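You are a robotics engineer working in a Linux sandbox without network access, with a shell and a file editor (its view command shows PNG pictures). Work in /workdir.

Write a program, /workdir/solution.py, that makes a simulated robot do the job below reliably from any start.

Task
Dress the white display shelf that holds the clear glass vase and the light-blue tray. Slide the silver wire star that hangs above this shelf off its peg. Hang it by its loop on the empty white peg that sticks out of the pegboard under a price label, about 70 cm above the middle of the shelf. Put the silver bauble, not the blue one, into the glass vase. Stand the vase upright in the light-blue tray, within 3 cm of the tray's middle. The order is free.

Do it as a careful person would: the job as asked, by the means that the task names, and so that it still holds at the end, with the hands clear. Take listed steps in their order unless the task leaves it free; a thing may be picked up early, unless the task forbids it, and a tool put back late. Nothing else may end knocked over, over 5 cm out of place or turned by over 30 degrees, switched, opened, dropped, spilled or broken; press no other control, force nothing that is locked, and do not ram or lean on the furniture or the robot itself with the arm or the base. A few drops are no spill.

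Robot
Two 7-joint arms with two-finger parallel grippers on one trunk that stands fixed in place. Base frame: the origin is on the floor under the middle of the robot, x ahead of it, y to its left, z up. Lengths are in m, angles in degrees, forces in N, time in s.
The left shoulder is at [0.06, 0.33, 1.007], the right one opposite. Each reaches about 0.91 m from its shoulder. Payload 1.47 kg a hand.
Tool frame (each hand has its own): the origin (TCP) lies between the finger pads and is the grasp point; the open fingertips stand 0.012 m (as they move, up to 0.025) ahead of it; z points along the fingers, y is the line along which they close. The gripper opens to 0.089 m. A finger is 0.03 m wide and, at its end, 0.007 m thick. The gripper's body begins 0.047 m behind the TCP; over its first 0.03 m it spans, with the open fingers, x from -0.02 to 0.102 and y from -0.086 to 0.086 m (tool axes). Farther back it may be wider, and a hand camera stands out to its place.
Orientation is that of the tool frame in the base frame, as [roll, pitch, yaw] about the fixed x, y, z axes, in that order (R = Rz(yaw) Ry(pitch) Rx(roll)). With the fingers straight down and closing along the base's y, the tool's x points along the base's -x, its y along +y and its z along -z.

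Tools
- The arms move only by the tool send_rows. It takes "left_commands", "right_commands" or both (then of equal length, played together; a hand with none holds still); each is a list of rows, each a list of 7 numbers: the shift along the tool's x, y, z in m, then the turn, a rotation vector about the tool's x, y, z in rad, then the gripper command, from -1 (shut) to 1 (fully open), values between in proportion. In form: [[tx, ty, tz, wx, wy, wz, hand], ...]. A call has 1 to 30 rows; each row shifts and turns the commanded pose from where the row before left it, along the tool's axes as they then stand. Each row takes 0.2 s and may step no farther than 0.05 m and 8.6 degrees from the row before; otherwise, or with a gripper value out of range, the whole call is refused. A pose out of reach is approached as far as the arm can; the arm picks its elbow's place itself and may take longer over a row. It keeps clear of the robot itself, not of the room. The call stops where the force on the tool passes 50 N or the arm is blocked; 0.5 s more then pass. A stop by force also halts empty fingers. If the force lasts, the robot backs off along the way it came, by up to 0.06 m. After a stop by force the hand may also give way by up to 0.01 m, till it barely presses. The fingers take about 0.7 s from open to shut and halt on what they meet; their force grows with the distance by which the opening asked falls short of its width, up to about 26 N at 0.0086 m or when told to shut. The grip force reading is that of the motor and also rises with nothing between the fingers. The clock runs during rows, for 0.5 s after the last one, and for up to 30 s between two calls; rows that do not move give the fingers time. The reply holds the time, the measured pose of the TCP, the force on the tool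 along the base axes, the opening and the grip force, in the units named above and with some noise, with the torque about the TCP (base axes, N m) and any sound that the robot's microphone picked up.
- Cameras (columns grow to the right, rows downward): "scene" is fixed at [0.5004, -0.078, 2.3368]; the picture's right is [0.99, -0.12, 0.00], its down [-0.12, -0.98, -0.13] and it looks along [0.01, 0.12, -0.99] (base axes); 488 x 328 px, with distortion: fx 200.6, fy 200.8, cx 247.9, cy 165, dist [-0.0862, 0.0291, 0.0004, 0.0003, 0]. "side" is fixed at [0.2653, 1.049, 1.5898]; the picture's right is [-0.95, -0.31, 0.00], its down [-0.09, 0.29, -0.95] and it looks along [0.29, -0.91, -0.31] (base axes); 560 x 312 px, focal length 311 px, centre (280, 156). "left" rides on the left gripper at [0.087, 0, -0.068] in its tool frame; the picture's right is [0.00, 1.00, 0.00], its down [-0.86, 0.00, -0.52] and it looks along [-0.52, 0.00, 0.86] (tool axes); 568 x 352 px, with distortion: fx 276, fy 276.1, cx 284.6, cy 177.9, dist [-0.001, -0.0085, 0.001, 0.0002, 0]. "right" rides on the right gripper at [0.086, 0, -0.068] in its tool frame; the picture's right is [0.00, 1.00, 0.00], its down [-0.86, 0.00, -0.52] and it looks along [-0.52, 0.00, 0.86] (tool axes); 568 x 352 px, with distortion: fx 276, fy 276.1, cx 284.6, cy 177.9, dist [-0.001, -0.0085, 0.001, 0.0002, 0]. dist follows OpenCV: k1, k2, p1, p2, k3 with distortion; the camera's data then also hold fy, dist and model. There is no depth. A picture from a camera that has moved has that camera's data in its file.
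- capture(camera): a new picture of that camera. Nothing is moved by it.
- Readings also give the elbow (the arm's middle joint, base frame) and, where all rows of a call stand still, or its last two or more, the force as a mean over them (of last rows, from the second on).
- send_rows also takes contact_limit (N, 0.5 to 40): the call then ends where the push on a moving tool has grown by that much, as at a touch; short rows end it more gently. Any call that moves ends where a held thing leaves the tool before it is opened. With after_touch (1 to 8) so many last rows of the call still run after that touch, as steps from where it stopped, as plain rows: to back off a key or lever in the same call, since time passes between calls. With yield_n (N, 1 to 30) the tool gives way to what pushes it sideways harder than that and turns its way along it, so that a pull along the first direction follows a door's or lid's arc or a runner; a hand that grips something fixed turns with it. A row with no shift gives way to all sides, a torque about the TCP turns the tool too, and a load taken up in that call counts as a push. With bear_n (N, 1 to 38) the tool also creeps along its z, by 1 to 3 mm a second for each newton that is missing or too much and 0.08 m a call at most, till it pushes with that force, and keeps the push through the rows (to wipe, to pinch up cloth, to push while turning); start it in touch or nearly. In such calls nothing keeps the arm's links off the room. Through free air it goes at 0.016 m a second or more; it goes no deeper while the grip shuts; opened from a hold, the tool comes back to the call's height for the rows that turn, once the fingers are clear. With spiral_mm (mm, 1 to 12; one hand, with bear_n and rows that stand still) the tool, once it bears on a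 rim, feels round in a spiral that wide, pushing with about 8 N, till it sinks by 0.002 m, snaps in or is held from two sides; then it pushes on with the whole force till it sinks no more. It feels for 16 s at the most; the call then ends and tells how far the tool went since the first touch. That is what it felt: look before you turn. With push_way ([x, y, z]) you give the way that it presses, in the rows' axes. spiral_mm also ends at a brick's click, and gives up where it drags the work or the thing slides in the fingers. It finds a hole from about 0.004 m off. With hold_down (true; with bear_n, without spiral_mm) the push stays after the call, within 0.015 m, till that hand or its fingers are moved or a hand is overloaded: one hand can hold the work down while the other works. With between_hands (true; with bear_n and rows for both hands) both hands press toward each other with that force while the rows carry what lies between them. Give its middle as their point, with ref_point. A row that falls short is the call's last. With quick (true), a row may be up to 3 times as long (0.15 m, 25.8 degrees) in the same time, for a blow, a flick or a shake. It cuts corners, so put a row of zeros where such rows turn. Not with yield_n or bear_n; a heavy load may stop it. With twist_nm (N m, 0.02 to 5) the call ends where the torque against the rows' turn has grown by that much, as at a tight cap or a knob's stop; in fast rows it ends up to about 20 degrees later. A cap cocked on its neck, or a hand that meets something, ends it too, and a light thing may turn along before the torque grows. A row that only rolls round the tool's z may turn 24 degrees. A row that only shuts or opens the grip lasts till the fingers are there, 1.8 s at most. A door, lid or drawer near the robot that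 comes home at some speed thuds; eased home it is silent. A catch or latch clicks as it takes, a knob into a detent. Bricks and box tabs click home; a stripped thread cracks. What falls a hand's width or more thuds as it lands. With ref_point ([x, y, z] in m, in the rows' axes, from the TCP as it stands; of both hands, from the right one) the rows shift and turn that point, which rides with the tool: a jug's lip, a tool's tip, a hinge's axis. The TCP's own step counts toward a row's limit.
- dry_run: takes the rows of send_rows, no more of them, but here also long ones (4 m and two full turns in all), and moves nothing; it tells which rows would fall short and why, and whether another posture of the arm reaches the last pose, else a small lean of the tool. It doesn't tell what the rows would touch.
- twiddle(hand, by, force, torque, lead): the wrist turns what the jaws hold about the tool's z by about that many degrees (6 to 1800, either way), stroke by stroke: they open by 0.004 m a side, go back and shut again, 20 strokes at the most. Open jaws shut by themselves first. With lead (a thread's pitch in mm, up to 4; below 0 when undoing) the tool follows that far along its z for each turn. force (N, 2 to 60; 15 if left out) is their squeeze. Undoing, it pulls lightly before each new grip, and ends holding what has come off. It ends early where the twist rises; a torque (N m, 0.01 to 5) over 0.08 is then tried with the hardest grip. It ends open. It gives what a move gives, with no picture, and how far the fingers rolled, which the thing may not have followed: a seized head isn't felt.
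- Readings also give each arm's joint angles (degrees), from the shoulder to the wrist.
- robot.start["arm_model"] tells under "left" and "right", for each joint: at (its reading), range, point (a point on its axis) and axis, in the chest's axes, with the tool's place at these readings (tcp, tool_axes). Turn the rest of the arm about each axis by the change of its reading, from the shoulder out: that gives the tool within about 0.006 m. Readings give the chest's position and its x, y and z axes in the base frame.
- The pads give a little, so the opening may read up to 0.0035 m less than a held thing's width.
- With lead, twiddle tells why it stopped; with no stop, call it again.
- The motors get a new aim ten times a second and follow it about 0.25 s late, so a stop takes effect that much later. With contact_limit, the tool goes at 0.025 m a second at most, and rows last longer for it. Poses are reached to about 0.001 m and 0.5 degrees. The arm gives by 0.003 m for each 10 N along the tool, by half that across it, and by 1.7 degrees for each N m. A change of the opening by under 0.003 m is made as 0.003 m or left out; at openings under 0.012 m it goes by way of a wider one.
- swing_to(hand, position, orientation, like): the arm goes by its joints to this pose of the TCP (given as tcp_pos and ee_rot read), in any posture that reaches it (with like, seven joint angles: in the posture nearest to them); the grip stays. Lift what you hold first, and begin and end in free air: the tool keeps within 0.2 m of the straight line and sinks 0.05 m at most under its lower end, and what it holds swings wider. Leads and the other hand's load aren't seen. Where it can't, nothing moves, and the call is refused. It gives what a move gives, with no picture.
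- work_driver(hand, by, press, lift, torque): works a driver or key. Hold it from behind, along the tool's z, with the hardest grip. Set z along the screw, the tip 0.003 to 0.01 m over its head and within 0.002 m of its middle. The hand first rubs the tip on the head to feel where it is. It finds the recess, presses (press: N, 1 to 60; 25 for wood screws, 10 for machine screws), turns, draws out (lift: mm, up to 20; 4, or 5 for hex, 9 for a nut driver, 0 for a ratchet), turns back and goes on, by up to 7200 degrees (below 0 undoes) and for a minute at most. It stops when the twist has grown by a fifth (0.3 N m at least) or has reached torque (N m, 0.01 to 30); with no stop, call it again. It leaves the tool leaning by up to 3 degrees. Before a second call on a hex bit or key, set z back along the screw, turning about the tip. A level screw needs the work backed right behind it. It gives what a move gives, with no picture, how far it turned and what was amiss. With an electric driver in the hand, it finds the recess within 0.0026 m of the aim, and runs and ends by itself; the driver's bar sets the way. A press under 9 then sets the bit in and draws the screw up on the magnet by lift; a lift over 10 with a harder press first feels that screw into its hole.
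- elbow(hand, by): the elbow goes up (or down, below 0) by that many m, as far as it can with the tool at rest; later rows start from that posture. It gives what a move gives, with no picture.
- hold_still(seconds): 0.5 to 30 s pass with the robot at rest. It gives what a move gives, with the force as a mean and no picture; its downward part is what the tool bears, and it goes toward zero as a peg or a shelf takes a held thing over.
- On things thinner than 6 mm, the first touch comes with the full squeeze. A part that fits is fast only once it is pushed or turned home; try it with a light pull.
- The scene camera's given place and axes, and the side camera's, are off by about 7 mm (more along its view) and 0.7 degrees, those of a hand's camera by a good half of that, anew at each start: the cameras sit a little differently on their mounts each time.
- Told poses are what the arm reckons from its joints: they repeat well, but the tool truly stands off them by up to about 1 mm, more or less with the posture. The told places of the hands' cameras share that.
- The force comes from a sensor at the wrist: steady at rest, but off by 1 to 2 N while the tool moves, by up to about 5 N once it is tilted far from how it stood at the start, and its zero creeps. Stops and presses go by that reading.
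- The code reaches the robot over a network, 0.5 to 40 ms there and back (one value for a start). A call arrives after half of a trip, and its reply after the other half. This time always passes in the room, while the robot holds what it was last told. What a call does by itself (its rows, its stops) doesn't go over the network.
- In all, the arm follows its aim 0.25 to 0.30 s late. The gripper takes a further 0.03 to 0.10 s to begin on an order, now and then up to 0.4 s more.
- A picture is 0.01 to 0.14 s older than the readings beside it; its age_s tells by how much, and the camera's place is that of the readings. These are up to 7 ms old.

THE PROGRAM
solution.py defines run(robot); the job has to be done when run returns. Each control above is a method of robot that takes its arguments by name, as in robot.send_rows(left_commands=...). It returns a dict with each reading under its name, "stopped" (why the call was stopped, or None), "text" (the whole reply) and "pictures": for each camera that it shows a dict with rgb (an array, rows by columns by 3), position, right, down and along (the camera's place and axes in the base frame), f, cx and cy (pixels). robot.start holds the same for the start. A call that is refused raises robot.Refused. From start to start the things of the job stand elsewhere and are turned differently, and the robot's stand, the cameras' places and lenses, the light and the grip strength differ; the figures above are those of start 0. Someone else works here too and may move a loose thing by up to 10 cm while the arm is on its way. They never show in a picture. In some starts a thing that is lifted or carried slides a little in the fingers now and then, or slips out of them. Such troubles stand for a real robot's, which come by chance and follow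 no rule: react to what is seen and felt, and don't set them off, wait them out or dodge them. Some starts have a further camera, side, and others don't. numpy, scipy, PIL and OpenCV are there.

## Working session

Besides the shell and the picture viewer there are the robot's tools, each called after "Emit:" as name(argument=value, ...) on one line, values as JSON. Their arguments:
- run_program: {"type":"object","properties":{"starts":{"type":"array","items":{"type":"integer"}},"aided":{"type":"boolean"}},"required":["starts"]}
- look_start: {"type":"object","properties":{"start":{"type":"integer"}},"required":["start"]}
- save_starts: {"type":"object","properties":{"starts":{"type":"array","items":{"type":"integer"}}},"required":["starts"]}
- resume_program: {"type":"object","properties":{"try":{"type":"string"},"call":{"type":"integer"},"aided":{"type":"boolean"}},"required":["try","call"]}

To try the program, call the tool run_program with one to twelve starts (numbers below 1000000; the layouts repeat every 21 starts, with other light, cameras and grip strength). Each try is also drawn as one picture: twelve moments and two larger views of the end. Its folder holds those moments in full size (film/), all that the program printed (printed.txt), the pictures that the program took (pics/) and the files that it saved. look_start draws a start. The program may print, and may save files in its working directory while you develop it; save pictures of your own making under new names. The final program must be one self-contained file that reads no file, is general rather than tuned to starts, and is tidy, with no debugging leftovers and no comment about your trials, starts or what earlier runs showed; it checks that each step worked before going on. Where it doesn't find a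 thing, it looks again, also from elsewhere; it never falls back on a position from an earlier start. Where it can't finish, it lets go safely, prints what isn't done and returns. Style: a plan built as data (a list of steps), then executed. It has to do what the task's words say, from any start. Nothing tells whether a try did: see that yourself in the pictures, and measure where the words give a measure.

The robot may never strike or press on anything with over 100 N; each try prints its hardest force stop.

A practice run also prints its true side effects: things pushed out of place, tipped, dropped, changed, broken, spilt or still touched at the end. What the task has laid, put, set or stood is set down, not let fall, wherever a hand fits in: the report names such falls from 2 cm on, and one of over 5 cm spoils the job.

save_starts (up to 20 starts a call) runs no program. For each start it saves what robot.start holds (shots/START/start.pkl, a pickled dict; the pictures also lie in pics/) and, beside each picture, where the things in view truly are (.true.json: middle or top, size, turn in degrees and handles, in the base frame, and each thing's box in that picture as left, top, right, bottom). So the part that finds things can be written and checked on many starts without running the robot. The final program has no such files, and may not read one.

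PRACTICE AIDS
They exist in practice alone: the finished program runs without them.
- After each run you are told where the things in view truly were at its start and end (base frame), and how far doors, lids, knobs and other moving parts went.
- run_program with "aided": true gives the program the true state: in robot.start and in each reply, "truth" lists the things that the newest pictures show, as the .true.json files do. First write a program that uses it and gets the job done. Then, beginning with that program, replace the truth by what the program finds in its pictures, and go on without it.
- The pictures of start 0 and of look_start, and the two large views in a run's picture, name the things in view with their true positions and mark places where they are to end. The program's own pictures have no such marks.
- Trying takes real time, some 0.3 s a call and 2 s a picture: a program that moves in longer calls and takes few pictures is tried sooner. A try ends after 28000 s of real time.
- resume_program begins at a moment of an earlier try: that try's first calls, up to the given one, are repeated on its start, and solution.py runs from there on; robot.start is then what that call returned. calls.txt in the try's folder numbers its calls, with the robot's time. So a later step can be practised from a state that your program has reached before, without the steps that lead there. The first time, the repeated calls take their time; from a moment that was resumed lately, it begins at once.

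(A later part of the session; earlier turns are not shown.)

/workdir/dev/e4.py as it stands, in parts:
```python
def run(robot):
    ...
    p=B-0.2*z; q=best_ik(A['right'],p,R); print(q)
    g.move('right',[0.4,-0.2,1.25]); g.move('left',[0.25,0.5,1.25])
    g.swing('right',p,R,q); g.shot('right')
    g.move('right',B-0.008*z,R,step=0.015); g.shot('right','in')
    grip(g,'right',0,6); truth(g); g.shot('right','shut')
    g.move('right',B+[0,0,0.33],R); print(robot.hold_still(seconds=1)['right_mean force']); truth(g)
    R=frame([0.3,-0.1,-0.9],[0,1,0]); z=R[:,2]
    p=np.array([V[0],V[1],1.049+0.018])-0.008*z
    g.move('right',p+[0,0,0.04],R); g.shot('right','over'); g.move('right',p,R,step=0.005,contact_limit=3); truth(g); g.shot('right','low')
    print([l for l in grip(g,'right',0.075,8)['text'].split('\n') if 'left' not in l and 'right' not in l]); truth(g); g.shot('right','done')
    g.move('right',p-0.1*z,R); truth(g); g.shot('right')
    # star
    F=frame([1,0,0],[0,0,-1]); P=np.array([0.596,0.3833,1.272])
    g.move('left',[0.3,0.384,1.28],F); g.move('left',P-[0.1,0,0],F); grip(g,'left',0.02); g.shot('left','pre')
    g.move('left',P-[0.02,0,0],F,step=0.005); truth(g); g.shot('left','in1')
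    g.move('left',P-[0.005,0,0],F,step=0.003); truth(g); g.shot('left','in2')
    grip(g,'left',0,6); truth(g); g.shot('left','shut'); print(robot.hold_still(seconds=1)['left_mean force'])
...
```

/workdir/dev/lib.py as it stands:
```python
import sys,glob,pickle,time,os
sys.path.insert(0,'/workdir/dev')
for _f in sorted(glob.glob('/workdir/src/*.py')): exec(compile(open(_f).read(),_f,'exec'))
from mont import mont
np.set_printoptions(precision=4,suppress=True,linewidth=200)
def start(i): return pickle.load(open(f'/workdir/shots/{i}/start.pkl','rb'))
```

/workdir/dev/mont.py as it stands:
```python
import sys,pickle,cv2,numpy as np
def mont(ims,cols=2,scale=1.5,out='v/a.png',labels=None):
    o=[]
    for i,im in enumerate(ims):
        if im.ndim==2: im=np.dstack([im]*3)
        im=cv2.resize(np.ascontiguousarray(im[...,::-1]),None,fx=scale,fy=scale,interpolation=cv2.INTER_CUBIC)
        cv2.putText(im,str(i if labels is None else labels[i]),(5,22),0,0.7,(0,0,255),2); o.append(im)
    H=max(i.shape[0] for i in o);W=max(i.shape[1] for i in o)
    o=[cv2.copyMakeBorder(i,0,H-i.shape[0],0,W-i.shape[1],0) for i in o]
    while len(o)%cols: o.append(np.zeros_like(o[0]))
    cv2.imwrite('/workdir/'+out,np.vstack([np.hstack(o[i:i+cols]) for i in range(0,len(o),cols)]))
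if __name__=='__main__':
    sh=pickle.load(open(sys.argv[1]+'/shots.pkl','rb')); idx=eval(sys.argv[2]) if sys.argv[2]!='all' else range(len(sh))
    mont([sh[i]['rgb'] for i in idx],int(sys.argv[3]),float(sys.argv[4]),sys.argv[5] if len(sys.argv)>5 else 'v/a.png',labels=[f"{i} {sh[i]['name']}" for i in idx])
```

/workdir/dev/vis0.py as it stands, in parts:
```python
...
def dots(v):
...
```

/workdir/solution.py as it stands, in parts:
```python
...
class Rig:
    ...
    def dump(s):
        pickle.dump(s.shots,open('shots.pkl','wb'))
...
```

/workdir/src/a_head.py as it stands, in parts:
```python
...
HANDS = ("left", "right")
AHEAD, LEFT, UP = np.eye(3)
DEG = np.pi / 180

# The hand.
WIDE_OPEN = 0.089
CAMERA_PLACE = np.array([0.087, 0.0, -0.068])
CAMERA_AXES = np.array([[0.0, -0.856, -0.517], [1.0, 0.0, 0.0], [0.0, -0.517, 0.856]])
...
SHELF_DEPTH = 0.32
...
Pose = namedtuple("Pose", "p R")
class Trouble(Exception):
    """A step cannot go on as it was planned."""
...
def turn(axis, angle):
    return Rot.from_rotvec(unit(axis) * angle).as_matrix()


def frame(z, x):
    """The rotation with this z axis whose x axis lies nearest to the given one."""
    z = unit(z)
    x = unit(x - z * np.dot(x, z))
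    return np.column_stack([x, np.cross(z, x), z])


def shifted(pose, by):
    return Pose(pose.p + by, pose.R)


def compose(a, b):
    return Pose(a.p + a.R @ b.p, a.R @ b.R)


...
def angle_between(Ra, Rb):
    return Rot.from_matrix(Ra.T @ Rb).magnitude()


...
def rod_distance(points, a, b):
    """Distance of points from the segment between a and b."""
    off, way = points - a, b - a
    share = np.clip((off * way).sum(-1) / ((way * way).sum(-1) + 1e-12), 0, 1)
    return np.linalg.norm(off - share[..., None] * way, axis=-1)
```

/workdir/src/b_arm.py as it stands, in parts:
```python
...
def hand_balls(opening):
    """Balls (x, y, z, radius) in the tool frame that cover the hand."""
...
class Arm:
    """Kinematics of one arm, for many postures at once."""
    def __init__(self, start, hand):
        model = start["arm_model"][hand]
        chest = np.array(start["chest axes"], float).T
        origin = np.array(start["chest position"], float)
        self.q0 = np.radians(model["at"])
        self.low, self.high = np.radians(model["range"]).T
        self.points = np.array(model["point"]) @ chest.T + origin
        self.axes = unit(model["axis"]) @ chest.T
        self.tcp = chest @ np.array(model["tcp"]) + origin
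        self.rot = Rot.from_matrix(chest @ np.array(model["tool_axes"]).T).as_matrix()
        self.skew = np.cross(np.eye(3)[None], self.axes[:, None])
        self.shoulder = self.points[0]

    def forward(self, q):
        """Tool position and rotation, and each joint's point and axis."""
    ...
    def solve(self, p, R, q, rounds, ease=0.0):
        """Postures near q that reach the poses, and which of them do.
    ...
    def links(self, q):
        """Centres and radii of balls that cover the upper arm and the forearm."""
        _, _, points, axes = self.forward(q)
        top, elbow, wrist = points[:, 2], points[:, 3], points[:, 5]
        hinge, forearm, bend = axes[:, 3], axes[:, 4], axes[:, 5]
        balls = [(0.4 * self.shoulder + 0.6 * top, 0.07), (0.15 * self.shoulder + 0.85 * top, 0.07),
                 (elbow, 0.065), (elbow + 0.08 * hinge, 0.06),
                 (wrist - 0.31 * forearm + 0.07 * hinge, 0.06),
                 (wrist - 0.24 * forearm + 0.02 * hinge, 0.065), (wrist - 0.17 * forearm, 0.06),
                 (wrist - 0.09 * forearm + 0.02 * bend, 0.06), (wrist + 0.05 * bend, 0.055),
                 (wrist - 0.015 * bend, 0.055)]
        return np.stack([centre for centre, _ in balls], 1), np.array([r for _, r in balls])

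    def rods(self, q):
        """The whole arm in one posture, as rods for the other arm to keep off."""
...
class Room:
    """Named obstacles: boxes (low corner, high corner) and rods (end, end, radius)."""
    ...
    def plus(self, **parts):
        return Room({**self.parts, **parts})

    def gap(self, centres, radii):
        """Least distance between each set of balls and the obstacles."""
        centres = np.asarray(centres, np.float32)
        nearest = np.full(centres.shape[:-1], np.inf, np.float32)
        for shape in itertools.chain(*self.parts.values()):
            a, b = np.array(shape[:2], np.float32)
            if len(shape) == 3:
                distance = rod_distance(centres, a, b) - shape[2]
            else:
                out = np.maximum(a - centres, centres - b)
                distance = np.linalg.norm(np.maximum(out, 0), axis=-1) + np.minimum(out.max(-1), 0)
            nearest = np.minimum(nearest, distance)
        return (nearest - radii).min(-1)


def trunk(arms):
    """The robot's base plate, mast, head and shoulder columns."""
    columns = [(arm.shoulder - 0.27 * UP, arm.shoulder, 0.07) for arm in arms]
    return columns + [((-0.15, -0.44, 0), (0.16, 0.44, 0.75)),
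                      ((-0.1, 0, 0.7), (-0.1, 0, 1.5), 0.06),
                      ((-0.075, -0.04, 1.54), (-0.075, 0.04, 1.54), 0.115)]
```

```bash
cd /workdir; python3 - <<'E'
s=open('src/b_arm.py').read()
s=s.replace("""        hinge, forearm, bend = axes[:, 3], axes[:, 4], axes[:, 5]
""","""        hinge, forearm, bend = axes[:, 3], axes[:, 4], axes[:, 5]
        forearm = forearm * np.sign(self.axes[4] @ (self.points[5] - self.points[3]))
""")
open('src/b_arm.py','w').write(s)
E
cat > src/c_view.py <<'E'
# ---------------------------------------------------------------- pictures and camera calibration


def blur(image, sigma):
    return cv2.GaussianBlur(image, (0, 0), sigma)


def disc(size):
    return cv2.getStructuringElement(cv2.MORPH_ELLIPSE, (size, size))


def pose_of(numbers):
    """The pose given by a shift and a rotation vector."""
    return Pose(np.array(numbers[:3]), Rot.from_rotvec(numbers[3:6]).as_matrix())


def sample(image, uv):
    """The image's values at these pixels, and zero outside it."""
    u, v = np.moveaxis(uv, -1, 0)
    return ndimage.map_coordinates(image, [v, u], order=1, prefilter=False)


class View:
    """A hand camera's picture, freed of distortion, with the place it was taken from."""

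    def __init__(self, picture, hand, mount):
        self.hand = hand
        self.f = float(picture["f"])
        self.centre = np.array([picture["cx"], picture["cy"]], float)
        self.K = np.array([[self.f, 0, self.centre[0]], [0, self.f, self.centre[1]], [0, 0, 1]])
        lens = self.K.copy()
        lens[1, 1] = picture.get("fy", self.f)
        rgb = np.asarray(picture["rgb"], np.float32)
        self.size = rgb.shape[1::-1]
        maps = cv2.initUndistortRectifyMap(lens, np.array(picture.get("dist", [0.0] * 5), float),
                                           None, self.K, self.size, cv2.CV_32FC1)
        self.rgb = cv2.remap(rgb, *maps, cv2.INTER_CUBIC, borderMode=cv2.BORDER_REPLICATE)
        self.gray = self.rgb.mean(2)
        self.level = float(np.percentile(self.gray, 75))
        fingers = cv2.morphologyEx(np.uint8(self.gray < 0.33 * self.level), cv2.MORPH_OPEN, disc(15))
        self.free = np.float32(cv2.dilate(fingers, disc(15)) == 0)
        axes = np.column_stack([picture["right"], picture["down"], picture["along"]])
        self.told = Pose(np.array(picture["position"], float), Rot.from_matrix(axes).as_matrix())
        self.holes = self.find_holes()
        self.maps = {}
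        self.set_mount(mount)

    def set_mount(self, mount):
        self.eye, self.R = compose(self.told, pose_of(mount))

    def depth(self, points):
        return (points - self.eye) @ self.R[:, 2]

    def project(self, points):
        local = (points - self.eye) @ self.R
        return local[..., :2] / np.maximum(local[..., 2:], 1e-3) * self.f + self.centre

    def sees(self, points):
        return sample(self.free, self.project(points))

    def on_plane(self, uv, axis, level):
        """Where the pixels' rays meet the plane on which that coordinate has that level."""
        rays = np.column_stack([(uv - self.centre) / self.f, np.ones(len(uv))]) @ self.R.T
        return self.eye + rays * ((level - self.eye[axis]) / rays[:, axis])[:, None]

    def homography(self, origin, first, second):
        """From steps along two vectors, starting at origin, to pixels."""
        return self.K @ self.R.T @ np.column_stack([first, second, origin - self.eye])

    def find_holes(self):
        """Centres of the small dark dots."""
        gray = blur(self.gray, 0.7)
        dark = 1 - gray / np.maximum(cv2.morphologyEx(gray, cv2.MORPH_CLOSE, disc(13)), 30)
        n, labels, stats, _ = cv2.connectedComponentsWithStats(np.uint8(dark > 0.3))
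        weights = np.clip(dark - 0.2, 0, None)
        centres = np.reshape(ndimage.center_of_mass(weights, labels, range(1, n)), (-1, 2))[:, ::-1]
        box, area = stats[1:, 2:4], stats[1:, 4]
        good = ((area >= 3) & (area > 0.5 * box.prod(1)) & (box.max(1) <= 13)
                & (box.max(1) <= 2.5 * box.min(1)) & (sample(self.free, centres) > 0.99))
        return centres[good]


def holes_on(view, axis, level, reach=0.8):
    """The dots whose rays meet a plane within reach of the camera."""
    points = view.on_plane(view.holes, axis, level)
    return view.holes[(view.depth(points) > 0) & (np.linalg.norm(points - view.eye, axis=1) < reach)]


def regularity(values):
    """Sum of the phases of values within the hole pitch: large if they lie on its grid."""
    return np.exp(2j * np.pi * values / HOLE_PITCH).sum(0)


def wrapped(offsets):
    return (offsets + HOLE_PITCH / 2) % HOLE_PITCH - HOLE_PITCH / 2


def guess_board(view, distances):
    """Strength of the best hole grid in a view, and one hole of that grid."""
    def grid(x):
        return regularity(view.on_plane(holes_on(view, 0, x), 0, x)[:, 1:])

    x = max(distances, key=lambda x: np.abs(grid(x)).sum())
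    return np.abs(grid(x)).mean(), np.r_[x, np.angle(grid(x)) * HOLE_PITCH / (2 * np.pi)]


def grid_errors(view, holes, mount, board):
    """By how many pixels the dots miss the grid through the hole at board."""
    view.set_mount(mount)
    points = view.on_plane(holes, 0, board[0])
    points[:, 1:] -= wrapped(points[:, 1:] - board[1:])
    return view.project(points) - holes


def robust_fit(errors, start, scale):
    return least_squares(errors, start, loss="cauchy", f_scale=scale, x_scale=0.003, max_nfev=30).x


def fit_board(view, near):
    """The board as this view alone has it: camera turn, one hole, and the dots that fit."""
    view.set_mount(np.zeros(6))
    _, board = guess_board(view, near + np.arange(-0.03, 0.03, 0.002))
    holes, x = holes_on(view, 0, board[0]), np.r_[0, 0, 0, board]

    def errors(x):
        return grid_errors(view, holes, np.r_[0, 0, 0, x[:3]], x[3:])

    if len(holes) < 60:
        return x[:3], x[3:], holes[:0]
    for scale in (2.0, 0.5):
        x = robust_fit(lambda x: np.r_[errors(x).ravel(), x[:3] / (0.3 * DEG)], x, scale)
    return x[:3], x[3:], holes[np.abs(errors(x)).max(1) < 0.7]


def calibrate(views, near):
    """How the cameras truly sit on the hands, and one hole of the pegboard.

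    Each view by itself gives the hole grid only up to whole pitches. The cameras' shifts are
    those that bring all views onto one grid.
    """
    fits = [(view, *fit_board(view, near)) for view in views]
    fits = [fit for fit in fits if len(fit[3]) >= 60]
    shifts = np.array(list(itertools.product(np.arange(-0.012, 0.0121, 0.0015), repeat=3)))
    mounts, boards = {}, []
    for hand in HANDS:
        own = [fit for fit in fits if fit[0].hand == hand]
        if len(own) < 3:
            raise Trouble(f"the {hand} camera has seen too little of the pegboard")
        seen = np.array([board + shifts @ view.told.R.T for view, _, board, _ in own])
        mean = np.angle(regularity(seen)) * HOLE_PITCH / (2 * np.pi)
        mean[:, 0] = np.median(seen[..., 0], 0)
        spread = np.minimum(np.abs(wrapped(seen - mean)), 0.006) ** 2
        best = np.argmin(spread.sum((0, 2)) / 0.0015**2 + (shifts**2).sum(1) / 0.004**2)
        mounts[hand] = np.r_[shifts[best], np.median([fit[1] for fit in own], 0)]
        boards.append(mean[best])

    def errors(x):
        own = dict(zip(HANDS, (x[:6], x[6:12])))
        parts = [grid_errors(view, holes[::len(holes) // 60], own[view.hand], x[12:]).ravel()
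                 for view, _, _, holes in fits]
        return np.concatenate(parts + [x[:12] / 0.004])

    x = np.r_[mounts["left"], mounts["right"], boards[0] + wrapped(boards[1] - boards[0]) / 2]
    x = robust_fit(errors, x, 1.0)
    mounts = dict(zip(HANDS, (x[:6], x[6:12])))
    miss = np.percentile(np.abs(errors(x)), 75)
    for view in views:
        view.set_mount(mounts[view.hand])
    if miss > 1.2:
        raise Trouble("the views of the pegboard don't agree")
    return mounts, x[12:]


def shelf_height(views, board_x):
    """The level at which the rows of holes in the shelf have the pegboard's pitch."""
    def strength(z):
        total = 0
        for view in views:
            points = view.on_plane(holes_on(view, 2, z, 1.0), 2, z)
            inside = np.abs(points[:, 0] - board_x + SHELF_DEPTH / 2) < SHELF_DEPTH / 2
            total += np.abs(regularity(points[inside, 1]))
        return total

    return max(np.arange(0.55, 1.0, 0.001), key=strength)
E
cat > dev/u2.py <<'E'
exec(open('/workdir/dev/lib.py').read())
import json
for i in range(21):
    st=start(i); t0=time.time(); vs=[View(st['pictures'][h],h,np.zeros(6)) for h in HANDS]
    tr=json.load(open(glob.glob(f'shots/{i}/pics/*scene*.true.json')[0]))['things']; X=[t for t in tr if t['name']=='picture peg'][0]['top'][0]+0.11
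    g=[guess_board(v,np.arange(0.55,1.1,0.002)) for v in vs]; x=max(g,key=lambda a:a[0])[1][0]
    f=[fit_board(v,x) for v in vs]
    print(i,'X',round(X,3),'lev',[int(v.level) for v in vs],[(int(a),round(b[0],3)) for a,b in g],[(np.degrees(a).round(2),round(b[0],3),len(c)) for a,b,c in f],round(shelf_height(vs,x),3),round(time.time()-t0,1))
sh=pickle.load(open('runs/004_start0/shots.pkl','rb'))+pickle.load(open('runs/003_start0/shots.pkl','rb'))
vs=[View(p,p['cam'],np.zeros(6)) for p in sh if p['cam'] in HANDS]; t0=time.time()
print(calibrate(vs,0.8),time.time()-t0); print(pickle.load(open('dev/mount0.pkl','rb')))
E
python3 dev/u2.py | sed 's/np.float64//g; s/array//g'
```

```text
0 X 0.8 lev [168, 176] [(182, (0.802)), (163, (0.8))] [(([ 0.  ,  0.13, -0.34]), (0.804), 179), (([0.04, 0.35, 0.02]), (0.802), 160)] 0.758 0.2
1 X 0.8 lev [167, 173] [(95, (0.792)), (132, (0.794))] [(([-0.34,  0.09, -0.22]), (0.795), 96), (([-0.35,  0.36,  0.08]), (0.798), 135)] 0.991 0.1
2 X 0.8 lev [191, 209] [(130, (0.798)), (86, (0.796))] [(([-0.11,  0.05,  0.12]), (0.803), 124), (([ 0.07,  0.11, -0.03]), (0.797), 80)] 0.912 0.1
3 X 0.8 lev [174, 185] [(180, (0.798)), (133, (0.796))] [(([-0.16,  0.08, -0.52]), (0.801), 176), (([-0.59,  0.02,  0.19]), (0.801), 131)] 0.991 0.2
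4 X 0.7 lev [165, 173] [(153, (0.7)), (134, (0.7))] [(([-0.1 ,  0.44, -0.22]), (0.704), 146), (([ 0.4 , -0.19, -0.11]), (0.699), 130)] 0.999 0.1
5 X 0.8 lev [138, 166] [(135, (0.8)), (101, (0.788))] [(([-0.26,  0.09,  0.53]), (0.803), 139), (([-0.67,  0.19,  0.11]), (0.797), 95)] 0.776 0.2
6 X 0.75 lev [175, 173] [(150, (0.742)), (167, (0.75))] [(([-0.27,  0.08, -0.5 ]), (0.75), 156), (([ 0.07, -0.28, -0.07]), (0.752), 158)] 0.758 0.2
7 X 0.75 lev [173, 192] [(92, (0.744)), (143, (0.754))] [(([-0.06,  0.29,  0.21]), (0.745), 89), (([0.03, 0.14, 0.11]), (0.754), 140)] 0.961 0.1
8 X 0.7 lev [193, 190] [(201, (0.694)), (219, (0.698))] [(([-0.08, -0.2 , -0.05]), (0.695), 196), (([-0.13,  0.09,  0.13]), (0.701), 217)] 0.757 0.2
9 X 0.75 lev [160, 164] [(215, (0.744)), (168, (0.75))] [(([ 0.02,  0.31, -0.36]), (0.745), 208), (([ 0.02,  0.42, -0.37]), (0.748), 170)] 0.846 0.2
10 X 0.7 lev [163, 163] [(205, (0.696)), (245, (0.702))] [(([ 0.17,  0.08, -0.29]), (0.696), 204), (([ 0.01, -0.26, -0.32]), (0.703), 247)] 0.833 0.2
11 X 0.75 lev [167, 172] [(199, (0.75)), (164, (0.75))] [(([0.06, 0.15, 0.32]), (0.75), 192), (([ 0.08, -0.22,  0.12]), (0.752), 153)] 0.755 0.2
12 X 0.9 lev [176, 177] [(79, (0.892)), (49, (0.884))] [(([-0.02,  0.12, -0.76]), (0.908), 98), (([0., 0., 0.]), (0.884), 0)] 0.971 0.1
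13 X 0.8 lev [199, 157] [(186, (0.8)), (155, (0.794))] [(([-0.11,  0.05, -0.06]), (0.803), 180), (([-0.27,  0.32,  0.2 ]), (0.798), 148)] 0.787 0.2
14 X 0.75 lev [200, 195] [(137, (0.75)), (122, (0.742))] [(([-0.31,  0.06,  0.38]), (0.752), 140), (([-0.14, -0.07, -0.37]), (0.744), 116)] 0.862 0.1
15 X 0.75 lev [190, 181] [(228, (0.748)), (173, (0.74))] [(([-0.38, -0.02,  0.22]), (0.75), 221), (([-0.41, -0.07,  0.14]), (0.744), 175)] 0.864 0.2
16 X 0.85 lev [164, 214] [(157, (0.838)), (63, (0.84))] [(([-0.64, -0.04,  0.27]), (0.85), 165), (([-0.1 ,  0.08, -0.36]), (0.847), 64)] 0.927 0.1
17 X 0.8 lev [163, 181] [(182, (0.8)), (112, (0.804))] [(([0.24, 0.  , 0.01]), (0.798), 173), (([0.05, 0.1 , 0.22]), (0.804), 108)] 0.862 0.2
18 X 0.75 lev [180, 199] [(106, (0.748)), (107, (0.744))] [(([-0.3 , -0.51, -0.08]), (0.751), 106), (([-0.04,  0.37,  0.21]), (0.745), 108)] 0.996 0.1
19 X 0.75 lev [163, 164] [(200, (0.746)), (173, (0.756))] [(([-0.18,  0.03,  0.06]), (0.748), 179), (([ 0.33, -0.1 ,  0.23]), (0.756), 171)] 0.763 0.2
20 X 0.8 lev [170, 179] [(116, (0.792)), (97, (0.796))] [(([-0.09,  0.1 ,  0.3 ]), (0.797), 117), (([-0.09,  0.2 ,  0.08]), (0.802), 97)] 0.869 0.1
({'left': ([-0.0026, -0.0041, -0.0029,  0.0017, -0.0007, -0.0032]), 'right': ([-0.0013,  0.0013, -0.0018,  0.0036,  0.0016,  0.0004])}, ([ 0.7992, -0.0061, -0.005 ])) 0.849407434463501
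{'left': ([-0.0031, -0.0039, -0.003 ,  0.0025, -0.0013, -0.0033]), 'right': ([-0.0034,  0.0003, -0.0048,  0.0022,  0.0042,  0.0004])}
```

```bash
cd /workdir; python3 - <<'E'
s=open('src/c_view.py').read()
a=s.index('def shelf_height')
s=s[:a]+'''def shelf_height(views, board_x):
    """The level at which the holes along the shelf's front have the pegboard's pitch."""
    def strength(z):
        total = 0
        for view in views:
            points = view.on_plane(holes_on(view, 2, z, 1.0), 2, z)
            front = np.abs(points[:, 0] - (board_x - SHELF_DEPTH + 0.04)) < 0.035
            total += np.abs(regularity(points[front, 1])) - np.sqrt(front.sum())
        return total

    return max(np.arange(0.55, 0.95, 0.001), key=strength)
'''
open('src/c_view.py','w').write(s)
E
python3 dev/u2.py | awk '{print $1,$3,$(NF-1)}' | tr '\n' ';'
```

```text
0 0.8 0.758;1 0.8 0.55;2 0.8 0.755;3 0.8 0.761;4 0.7 0.755;5 0.8 0.762;6 0.75 0.759;7 0.75 0.895;8 0.7 0.758;9 0.75 0.766;10 0.7 0.757;11 0.75 0.756;12 0.9 0.64;13 0.8 0.759;14 0.75 0.746;15 0.75 0.761;16 0.85 0.566;17 0.8 0.593;18 0.75 0.591;19 0.75 0.761;20 0.8 0.759;({'left': -0.0041, ]));{'left': -0.0039, 0.0042,;
```

```bash
cd /workdir; cat > dev/u3.py <<'E'
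exec(open('/workdir/dev/lib.py').read())
ims=[]
for i in (1,7,12,16,17,18):
    st=start(i); v=View(st['pictures']['right'],'right',np.zeros(6)); im=np.clip(v.rgb,0,255).astype(np.uint8)
    im[v.free==0]//=2
    for u in v.holes: im[int(round(u[1])),int(round(u[0]))]=(255,0,0)
    ims.append(im)
mont(ims,3,1.15)
E
python3 dev/u3.py
```

```text
(no output)
```

View /workdir/v/a.png

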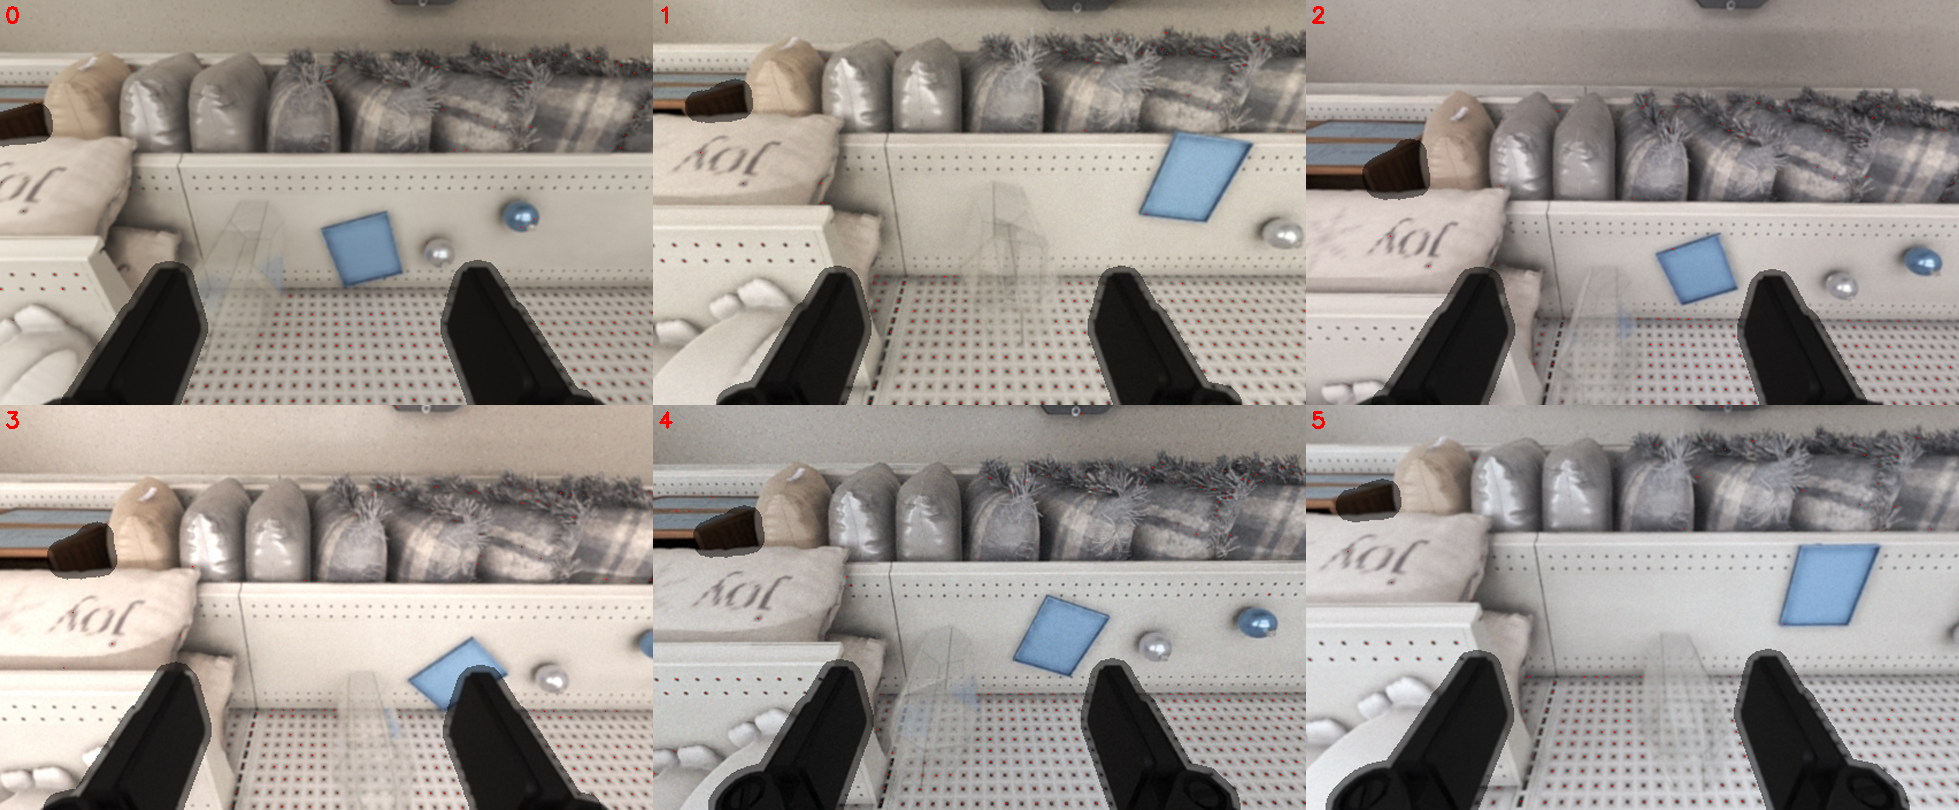

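```bash
cd /workdir; python3 - <<'E'
s=open('src/c_view.py').read()
s=s.replace("""        n, labels, stats, _ = cv2.connectedComponentsWithStats(np.uint8(dark > 0.3))
        weights = np.clip(dark - 0.2, 0, None)
""","""        weights = np.clip(dark - np.maximum(0.09, 0.5 * cv2.dilate(dark, disc(17))), 0, None)
        n, labels, stats, _ = cv2.connectedComponentsWithStats(np.uint8(weights > 0))
""")
open('src/c_view.py','w').write(s)
E
python3 dev/u2.py | sed 's/np.float64//g; s/array//g' | cut -c1-200 | awk 'NR<=21{print $1,$3,$7,$8,$9,$10,$(NF-1)} NR>21'
```

```text
0 0.8 [(187, (0.802)), (165, (0.804))] 0.758
1 0.8 [(174, (0.792)), (181, (0.794))] 0.763
2 0.8 [(128, (0.798)), (127, (0.794))] 0.758
3 0.8 [(176, (0.798)), (155, (0.796))] 0.764
4 0.7 [(162, (0.698)), (187, (0.702))] 0.757
5 0.8 [(127, (0.798)), (138, (0.788))] 0.761
6 0.75 [(149, (0.742)), (188, (0.75))] 0.76
7 0.75 [(106, (0.74)), (177, (0.752))] 0.76
8 0.7 [(204, (0.694)), (227, (0.698))] 0.759
9 0.75 [(223, (0.744)), (192, (0.748))] 0.765
10 0.7 [(223, (0.694)), (245, (0.702))] 0.76
11 0.75 [(188, (0.748)), (212, (0.75))] 0.759
12 0.9 [(79, (0.892)), (73, (0.882))] 0.757
13 0.8 [(182, (0.8)), (144, (0.794))] 0.761
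14 0.75 [(136, (0.752)), (159, (0.742))] 0.764
15 0.75 [(218, (0.746)), (200, (0.738))] 0.763
16 0.85 [(160, (0.842)), (118, (0.846))] 0.766
17 0.8 [(187, (0.8)), (141, (0.804))] 0.759
18 0.75 [(112, (0.744)), (167, (0.744))] 0.757
19 0.75 [(226, (0.746)), (200, (0.754))] 0.765
20 0.8 [(115, (0.792)), (124, (0.798))] 0.76
({'left': ([-0.0024, -0.0041, -0.0028,  0.0016, -0.0006, -0.0031]), 'right': ([-0.0018,  0.0012, -0.0019,  0.0035,  0.0022,  0.0008])}, ([ 0.7993, -0.0059, -0.005 ])) 0.8222503662109375
{'left': ([-0.0031, -0.0039, -0.003 ,  0.0025, -0.0013, -0.0033]), 'right': ([-0.0034,  0.0003, -0.0048,  0.0022,  0.0042,  0.0004])}
```

```bash
cd /workdir; df -h /workdir | tail -1; python3 -c "import scipy,numpy,cv2,sys;print(scipy.__version__,numpy.__version__,cv2.__version__,sys.version)"
python3 - <<'E'
s=open('src/b_arm.py').read()
s=s.replace('''    def gap(self, centres, radii):
        """Least distance between each set of balls and the obstacles."""''','''    def gaps(self, centres, radii):
        """Distance of each ball from the nearest obstacle."""''').replace("return (nearest - radii).min(-1)","return nearest - radii")
s=s.replace('''        self.points = np.array(model["point"])''','''        self.low[3] = max(self.low[3], STRAIGHT_ELBOW)
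        self.points = np.array(model["point"])''')
open('src/b_arm.py','w').write(s)
s=open('src/a_head.py').read()
s=s.replace('''# The hand.
''','''# The robot.
STRAIGHT_ELBOW = 25 * DEG
''')
open('src/a_head.py','w').write(s)
E
cat > src/e_rig.py <<'E'
# ---------------------------------------------------------------- moving the arms

Route = namedtuple("Route", "cost poses")
Choice = namedtuple("Choice", "cost hand poses posture")
NO_LOAD = np.zeros((0, 4))


def steps_between(a, b, pace, spin):
    return max(1, int(np.ceil(max(np.linalg.norm(b.p - a.p) / pace,
                                  angle_between(a.R, b.R) / spin) - 1e-6)))


def crowding(gaps, comfort=0.03):
    """A cost that grows as balls come nearer to obstacles than is comfortable."""
    return (np.maximum(0, 1 - gaps / comfort) ** 2).sum(-1)


def camera_pose(eye, target, top):
    """The tool pose whose camera sees target from eye, a little above the fingers."""
    right, down, ahead = (frame(target - eye, -np.asarray(top)) @ turn(UP, -90 * DEG)).T
    R = turn(right, -8 * DEG) @ np.column_stack([right, down, ahead]) @ CAMERA_AXES.T
    R = Rot.from_matrix(R).as_matrix()
    return Pose(eye - R @ CAMERA_PLACE, R)


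class Rig:
    """The robot, with its latest readings and the room that it has to keep clear of."""

    def __init__(self, robot):
        self.robot, self.readings = robot, robot.start
        self.arms = {hand: Arm(robot.start, hand) for hand in HANDS}
        self.asked = dict.fromkeys(HANDS, WIDE_OPEN)
        self.load = dict.fromkeys(HANDS, NO_LOAD)
        self.mounts = dict.fromkeys(HANDS, np.zeros(6))
        self.room = Room({"trunk": trunk(self.arms.values())})
        self.random = np.random.default_rng(0)

    def pose(self, hand):
        angles = self.readings[f"{hand}_ee_rot"]
        return Pose(np.array(self.readings[f"{hand}_tcp_pos"], float),
                    Rot.from_euler("xyz", angles, degrees=True).as_matrix())

    def posture(self, hand):
        return np.radians(self.readings[f"{hand}_joint angles"])

    def width(self, hand):
        return self.readings[f"{hand}_gripper_width"]

    def force(self, hand):
        self.readings = self.robot.hold_still(seconds=0.6)
        return np.array(self.readings.get(f"{hand}_mean force", self.readings[f"{hand}_force"]))

    def picture(self, hand):
        return View(self.robot.capture(camera=hand)["pictures"][hand], hand, self.mounts[hand])

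    def send(self, hand, moves, **options):
        command = 2 * self.asked[hand] / WIDE_OPEN - 1
        rows = [[*map(float, move), float(command)] for move in moves]
        self.readings = self.robot.send_rows(**{f"{hand}_commands": rows}, **options)
        return self.readings["stopped"]

    def grip(self, hand, opening):
        self.asked[hand] = opening
        self.send(hand, [np.zeros(6)])
        return self.width(hand)

    def glide(self, hand, *poses, pace=0.03, touch=None):
        """Move in straight lines through the poses. With touch, tell whether one ended it."""
        moves, at = [], self.pose(hand)
        for pose in poses:
            n = steps_between(at, pose, pace, min(8 * DEG, pace * 250 * DEG))
            twist = Rot.from_matrix(at.R.T @ pose.R).as_rotvec() / n
            for k in range(n):
                R = at.R @ Rot.from_rotvec(twist * k).as_matrix()
                moves.append(np.r_[R.T @ (pose.p - at.p) / n, twist])
            at = pose
        options = {"contact_limit": touch} if touch else {}
        for k in range(0, len(moves), 30):
            stopped = self.send(hand, moves[k:k + 30], **options)
            if stopped and touch:
                return True
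            if stopped:
                raise Trouble(f"the {hand} arm was stopped: {stopped}")
        now = self.pose(hand)
        if np.linalg.norm(now.p - at.p) > 0.012 or angle_between(now.R, at.R) > 5 * DEG:
            raise Trouble(f"the {hand} arm fell short of its aim")
        return False

    def surroundings(self, hand, room=None):
        other = HANDS[hand == "left"]
        return (room or self.room).plus(other_arm=self.arms[other].rods(self.posture(other)))

    def balls(self, hand, opening=None):
        return np.vstack([hand_balls(self.width(hand) if opening is None else opening),
                          self.load[hand]])

    def gaps(self, hand, q, room, balls):
        """For each posture, how far each ball of the arm, hand and load is from touching."""
        arm = self.arms[hand]
        tcp, rot, points, _ = arm.forward(q)
        centres = balls[:, :3] @ rot.transpose(0, 2, 1) + tcp[:, None]
        upper_arm = rod_distance(centres, arm.shoulder, points[:, 2:3]) - 0.08 - balls[:, 3]
        return np.hstack([np.minimum(room.gaps(centres, balls[:, 3]), upper_arm),
                          room.gaps(*arm.links(q))])

    def choose(self, hand, routes, room=None, opening=None, posture=None):
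        """The best route that the arm can follow in straight lines, and its first posture.

        Without a posture to start from, many are tried. Gives None if no route will do.
        """
        room, balls = self.surroundings(hand, room), self.balls(hand, opening)
        p = np.array([[pose.p for pose in route.poses] for route in routes])
        R = np.array([[pose.R for pose in route.poses] for route in routes])
        gaps = room.gaps(balls[:, :3] @ np.swapaxes(R, -1, -2) + p[:, :, None], balls[:, 3]).min(1)
        costs = np.array([route.cost for route in routes])
        least = np.where(gaps.min(1) > 0.002, costs + crowding(gaps), np.inf)
        order = np.argsort(least)[:np.isfinite(least).sum()]
        best = None
        for k in range(0, len(order), 40):
            if best and best.cost < least[order[k]] + 1:
                break
            index, q, cost = self.follow(hand, order[k:k + 40], p, R, room, balls, posture)
            if len(index):
                i = np.argmin(cost + costs[index])
                if not best or cost[i] + costs[index[i]] < best.cost:
                    best = Choice(cost[i] + costs[index[i]], hand, routes[index[i]].poses, q[i])
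        return best

    def follow(self, hand, index, p, R, room, balls, posture):
        """Try routes from several postures: which get through, from where and at what cost."""
        arm, now = self.arms[hand], self.posture(hand)
        if posture is None:
            seeds = self.random.uniform(arm.low, arm.high, (len(index), 20, 7))
            seeds[:, :6] = now + self.random.normal(0, 0.4, (len(index), 6, 7))
            index = np.repeat(index, 20)
            q, ok = arm.solve(p[index, 0], R[index, 0], seeds.reshape(-1, 7), 25, ease=0.1)
        else:
            q, ok = arm.solve(p[index, 0], R[index, 0], np.tile(posture, (len(index), 1)), 10)
        first, slack, gaps = q, arm.slack(q), self.gaps(hand, q, room, balls)
        twists = (np.swapaxes(R[:, :-1], -1, -2) @ R[:, 1:])
        for leg in range(p.shape[1] - 1):
            twist = Rot.from_matrix(twists[:, leg]).as_rotvec()
            shift = p[:, leg + 1] - p[:, leg]
            size = np.maximum(np.linalg.norm(shift, axis=1) / 0.03, np.linalg.norm(twist, axis=1) / 0.15)
            n = int(size[index].max(initial=0)) + 1
            for share in np.arange(1, n + 1) / n:
                ok &= (slack > 9 * DEG) & (gaps.min(1) > 0.002)
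                index, first, q, slack, gaps = (a[ok] for a in (index, first, q, slack, gaps))
                if not len(index):
                    return index, first, slack
                aim = R[index, leg] @ Rot.from_rotvec(twist[index] * share).as_matrix()
                after, ok = arm.solve(p[index, leg] + shift[index] * share, aim, q, 3)
                ok &= np.abs(after - q).max(1) < 22 * DEG
                q, slack = after, np.minimum(slack, arm.slack(after))
                gaps = np.minimum(gaps, self.gaps(hand, q, room, balls))
        ok &= (slack > 9 * DEG) & (gaps.min(1) > 0.002)
        cost = (crowding(gaps) + np.maximum(0, 2.5 - slack / (10 * DEG))
                + 0.25 * np.linalg.norm(first - now, axis=1))
        return index[ok], first[ok], cost[ok]

    def find_way(self, hand, goal, room):
        """Postures that lead to the goal posture without touching anything."""
        arm, balls, room = self.arms[hand], self.balls(hand), self.surroundings(hand, room)
        knots = np.linspace(self.posture(hand), goal, 4)
        enough = min(0.02, self.gaps(hand, knots[[0, 3]], room, balls).min() - 0.002)
        shares = np.linspace(0, 1, 14)[:, None]
        for k, spread in enumerate([0] + [0.5, 0.3, 0.15] + [0.8, 0.5, 0.3, 0.15] * 3):
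            tries = np.tile(knots, (60 if spread else 1, 1, 1))
            for width in (1, 2):
                tries[1:, 1:3] += self.random.normal(0, 0.7 * spread, (len(tries) - 1, width, 7))
            tries[:, 1:3] = np.clip(tries[:, 1:3], arm.low + 10 * DEG, arm.high - 10 * DEG)
            strides = np.diff(tries, axis=1)
            q = tries[:, :3, None] + strides[:, :, None] * shares
            gaps = self.gaps(hand, q.reshape(-1, 7), room, balls).min(1).reshape(len(tries), -1)
            best = np.argmin(np.linalg.norm(strides, axis=2).sum(1) + 0.5 * crowding(gaps, 0.04)
                             + 10 * (gaps.min(1) < enough))
            knots = tries[best]
            if gaps[best].min() >= enough and (k == 0 or spread == 0.15):
                return knots[1:] if spread else knots[3:]
        raise Trouble(f"the {hand} arm finds no free way")

    def swing(self, hand, goal, depth=0):
        """Go by the joints, in legs so short that each is nearly straight."""
        arm, start = self.arms[hand], self.posture(hand)
        tcp = arm.forward(np.linspace(start, goal, 9))[0]
        if (rod_distance(tcp, tcp[0], tcp[-1]).max() < 0.08 and np.abs(goal - start).max() < 80 * DEG
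                and min(tcp[0, 2], tcp[-1, 2]) - tcp[:, 2].min() < 0.03):
            pose = arm.pose(goal)
            try:
                self.readings = self.robot.swing_to(
                    hand=hand, position=pose.p.tolist(), like=np.degrees(goal).tolist(),
                    orientation=Rot.from_matrix(pose.R).as_euler("xyz", degrees=True).tolist())
            except self.robot.Refused:
                pass
            else:
                if self.readings["stopped"]:
                    raise Trouble(f"the {hand} arm was stopped: {self.readings['stopped']}")
                return
        if depth == 5:
            raise Trouble(f"the {hand} arm cannot swing that way")
        self.swing(hand, (start + goal) / 2, depth + 1)
        self.swing(hand, goal, depth + 1)

    def travel(self, choice, room=None):
        """Bring the arm to the beginning of a chosen route."""
        for knot in self.find_way(choice.hand, choice.posture, room):
            self.swing(choice.hand, knot)
        if np.abs(self.posture(choice.hand) - choice.posture).max() > 15 * DEG:
            raise Trouble(f"the {choice.hand} arm came to another posture than planned")

    def look(self, hands, target, offset, top=None):
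        """A view of target from about that offset, with top up in the picture if it is given."""
        target, offset, routes = np.array(target, float), np.array(offset, float), []
        for stray in np.linspace(0, 1, 160) ** 0.7:
            miss = self.random.normal(0, 0.25 * stray, 3)
            roll = self.random.normal(0, 0.5 * stray)
            eye = target + offset + np.linalg.norm(offset) * miss
            up = self.random.normal(size=3) if top is None else turn(offset, roll) @ top
            cost = 8 * np.linalg.norm(miss) + (0 if top is None else abs(roll))
            routes.append(Route(cost, [camera_pose(eye, target, up)]))
        choices = [choice for choice in (self.choose(hand, routes) for hand in hands) if choice]
        if not choices:
            raise Trouble("no camera can be brought to that view")
        choice = min(choices, key=lambda choice: choice.cost)
        self.travel(choice)
        return self.picture(choice.hand)
E
cat > dev/wrap.py <<'E'


# ---- development wrapper (not part of the final program)
import pickle as _pickle, time as _time, traceback as _tb
class _Spy:
    def __init__(s, robot):
        s._r = robot; s.start = robot.start; s.Refused = robot.Refused; s.shots = []; s.calls = []; s.tag = 'start'
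        s.last = {k: v for k, v in robot.start.items() if k not in ('pictures', 'truth', 'arm_model')}; s.n = 0
        s.log = open('log.txt', 'w')
        for c, p in (robot.start.get('pictures') or {}).items():
            if c in HANDS: s.keep(c, p, robot.start.get('truth'))
    def keep(s, c, p, truth):
        p = dict(p); p.update(cam=c, name=s.tag, truth=truth, state=s.last, call=s.n); s.shots.append(p)
    def __getattr__(s, name):
        def call(**kw):
            try: rep = getattr(s._r, name)(**kw)
            except s.Refused as e:
                print('   REFUSED', name, str(e)[:150], file=s.log, flush=True); s.n += 1; raise
            s.n += 1
            if 'left_tcp_pos' in rep: s.last = {k: v for k, v in rep.items() if k not in ('pictures', 'truth')}
            if name == 'capture':
                s.keep(kw['camera'], rep['pictures'][kw['camera']], rep.get('truth'))
                print(s.n, 'shot', len(s.shots) - 1, kw['camera'], s.tag, file=s.log, flush=True)
            else:
                h = kw.get('hand') or ('left' if 'left_commands' in kw else 'right' if 'right_commands' in kw else None); l = s.last
                extra = ''
                if name == 'swing_to': extra = 'dq %.0f' % np.abs(np.array(l[h + '_joint angles']) - kw['like']).max()
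                if name == 'send_rows': extra = '%d rows lim %s' % (len(kw[h + '_commands']), kw.get('contact_limit'))
                heard = [x for x in rep['text'].split('\n') if 'heard' in x]
                if h: print(s.n, 't', l['clock'], name, h, extra, l[h + '_tcp_pos'], 'q', [round(a) for a in l[h + '_joint angles']], 'F', l[h + '_force'], 'w', l[h + '_gripper_width'], rep['stopped'] or '', *heard, file=s.log, flush=True)
                else: print(s.n, 't', l['clock'], name, l.get('left_mean force'), l.get('right_mean force'), *heard, file=s.log, flush=True)
            return rep
        return call
_inner = run
def run(robot):
    global SPY
    SPY = _Spy(robot); t0 = _time.time(); c0 = _time.process_time()
    try: _inner(SPY)
    except Exception: _tb.print_exc()
    finally:
        _pickle.dump(SPY.shots, open('shots.pkl', 'wb'))
        print('calls', SPY.n, 'shots', len(SPY.shots), 'clock', SPY.last.get('clock'), 'real %.0f cpu %.0f' % (_time.time() - t0, _time.process_time() - c0))
E
cat > dev/s1.py <<'E'

def run(robot):
    rig=Rig(robot); T={t['name']:t for t in robot.start['truth']} if isinstance(robot.start['truth'],list) else {t['name']:t for t in robot.start['truth']['things']}
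    views=[View(robot.start['pictures'][h],h,np.zeros(6)) for h in HANDS]
    X=max((guess_board(v,np.arange(0.55,1.1,0.002)) for v in views),key=lambda g:g[0])[1][0]; Z=shelf_height(views,X)
    base=rig.room.plus(board=[((X,-2,0),(X+1,2,3))],shelf=[((X-SHELF_DEPTH,-2,Z-0.06),(X,2,Z)),((X-0.52,-2,0),(X,2,Z-0.07))])
    rig.room=base.plus(unseen=[((X-0.35,-2,0),(X,2,3))])
    for h in HANDS:
        p=rig.pose(h); back=p.p[0]-(X-0.44)
        if back>0: rig.glide(h,shifted(p,-back*AHEAD))
    def look(tag,h,*a,**k):
        robot.tag=tag
        try: v=rig.look(h,*a,**k)
        except Trouble as e: print(tag,e); return
        views.append(v); return v
    look('wall',['left'],(X-0.2,0.42,Z+0.54),(-0.36,0,0.05),-UP)
    look('wall',['left'],(X-0.2,0.38,Z+0.56),(-0.28,0.25,0.05),-UP-LEFT)
    look('wall',['left'],(X-0.2,0.40,Z+0.56),(-0.28,-0.25,-0.03),-UP+LEFT)
    look('wall',['right'],(X-0.12,0.0,Z+0.68),(-0.36,-0.3,-0.05),-UP)
    look('wall',['right'],(X-0.12,0.0,Z+0.66),(-0.36,-0.1,-0.22),-LEFT)
    look('wall',['right'],(X-0.1,-0.2,Z+0.35),(-0.38,0.0,0.1),UP+0.3*LEFT)
    m,b=calibrate(views,X); rig.mounts=m; X=b[0]; Z=shelf_height(views,X); print(b.round(4),round(Z,3),[np.r_[m[h][:3]*1000,np.degrees(m[h][3:])].round(1).tolist() for h in HANDS])
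    star=np.array(T['wire star']['centre'])-0.0515*UP; peg=np.array(T['picture peg']['top']); vase=np.array(T['faceted glass vase']['centre'])*[1,1,0]+Z*UP
    ball=np.array(T['round bauble']['centre'])
    rig.room=base.plus(star=[(star+(-0.04,-0.21,-0.19),star+(0.04,0.21,0.27)),((X,star[1],star[2]+0.26),(X-0.33,star[1],star[2]+0.27),0.015)],
        peg=[((X,peg[1],peg[2]),(X-0.24,peg[1],peg[2]),0.02)],bay=[((X-0.35,-2,0),(X,peg[1]-0.53,Z+0.26)),((X-0.41,-2,0),(X,peg[1]-0.53,Z+0.23)),((X-0.35,-2,0),(X,peg[1]-0.57,3))],
        top=[((X-0.35,-2,Z+0.84),(X,2,3))],goods=[((X-0.33,-2,0),(X,2,Z+0.30))])
    look('peg',['right'],peg-0.04*AHEAD,(-0.17,-0.17,-0.06))
    look('peg',['right'],peg-0.04*AHEAD,(-0.17,0.0,-0.18))
    look('star',['left'],star+0.07*UP,(-0.30,-0.12,0.0),-UP)
    look('star',['left'],star+0.07*UP,(-0.28,0.14,0.0),-UP)
    look('shelf',['left'],(X-0.16,0.3,Z),(-0.24,0.1,0.3))
    for y in (0.05,-0.2,-0.42):
        look('shelf',['right'],(X-0.16,y,Z+0.1),(-0.10,0.0,0.42),-AHEAD)
    for o in ((-0.06,0.07,0.27),(-0.10,-0.06,0.25)):
        look('vase',['right'],vase+0.2*UP,o)
E
cat > build.sh <<'E'
#!/bin/bash
# usage: build.sh [extra files...]   (no args: final program)
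cd /workdir; python3 - "$@" <<'P'
import glob,sys
parts=[open(f).read().strip('\n') for f in sorted(glob.glob('src/*.py'))+sys.argv[1:]]
open('solution.py','w').write('\n\n\n'.join(parts)+'\n')
P
python3 -m py_compile solution.py && wc -l solution.py; rm -rf __pycache__
E
chmod +x build.sh; ./build.sh dev/s1.py dev/wrap.py
python3 - <<'E'
exec(open('/workdir/dev/lib.py').read())
p=camera_pose(np.array([0.3,0,1.3]),np.array([0.8,0,1.3]),UP); print(p, (p.R@CAMERA_AXES))
E
```

```text
/dev/vda        252G  1.6G   80G   2% /
1.16.1 2.3.5 4.12.0 3.13.15 (main, Aug  5 2026, 12:25:43) [GCC 15.3.0]
737 solution.py
Pose(p=array([0.3967, 0.    , 1.2467]), R=array([[-0.3928,  0.    ,  0.9196],
       [-0.    , -1.    , -0.    ],
       [ 0.9196, -0.    ,  0.3928]])) [[ 0.     -0.1392  0.9903]
 [-1.      0.      0.    ]
 [-0.     -0.9903 -0.1392]]
```

Emit:
run_program(starts=[4], aided=true)

```text
start 4: the program ran to its end; ended at 56 s after 31 calls; force stops 0; side effects: none; picture: runs/008_start4/film.png
truly, at the start (base frame, m): wire star middle [0.496, 0.534, 1.275], turned -90.0 degrees; picture peg top [0.59, 0.139, 1.458], turned -90.0 degrees; round bauble middle [0.622, 0.054, 0.797], turned 144.0 degrees; vase top [0.558, -0.318, 0.772], turned 177.0 degrees; faceted glass vase middle [0.558, -0.318, 0.904], turned 177.0 degrees; weighing tray floor top [0.486, 0.087, 0.762], turned 91.0 degrees; small glitter penguin middle [0.524, -0.513, 1.138], turned -60.0 degrees; small glitter penguin middle [0.591, -0.664, 1.138], turned -80.0 degrees
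truly, at the end (base frame, m): wire star middle [0.502, 0.534, 1.275], turned -90.0 degrees; picture peg top [0.59, 0.139, 1.458], turned -90.0 degrees; round bauble middle [0.622, 0.054, 0.797], turned 144.0 degrees; vase top [0.558, -0.318, 0.772], turned 177.0 degrees; faceted glass vase middle [0.558, -0.318, 0.904], turned 177.0 degrees; weighing tray floor top [0.486, 0.087, 0.762], turned 91.0 degrees
wall the left arm came to another posture than planned
wall the left arm came to another posture than planned
wall the right arm cannot swing that way
Traceback (most recent call last):
  File "solution.py", line 733, in run
    try: _inner(SPY)
         ~~~~~~^^^^^
  File "solution.py", line 681, in run
    m,b=calibrate(views,X); rig.mounts=m; X=b[0]; Z=shelf_height(views,X); print(b.round(4),round(Z,3),[np.r_[m[h][:3]*1000,np.degrees(m[h][3:])].round(1).tolist() for h in HANDS])
        ~~~~~~~~~^^^^^^^^^
  File "solution.py", line 394, in calibrate
    raise Trouble(f"the {hand} camera has seen too little of the pegboard")
<run_path>.Trouble: the left camera has seen too little of the pegboard
calls 31 shots 5 clock 56.0 real 73 cpu 3
```

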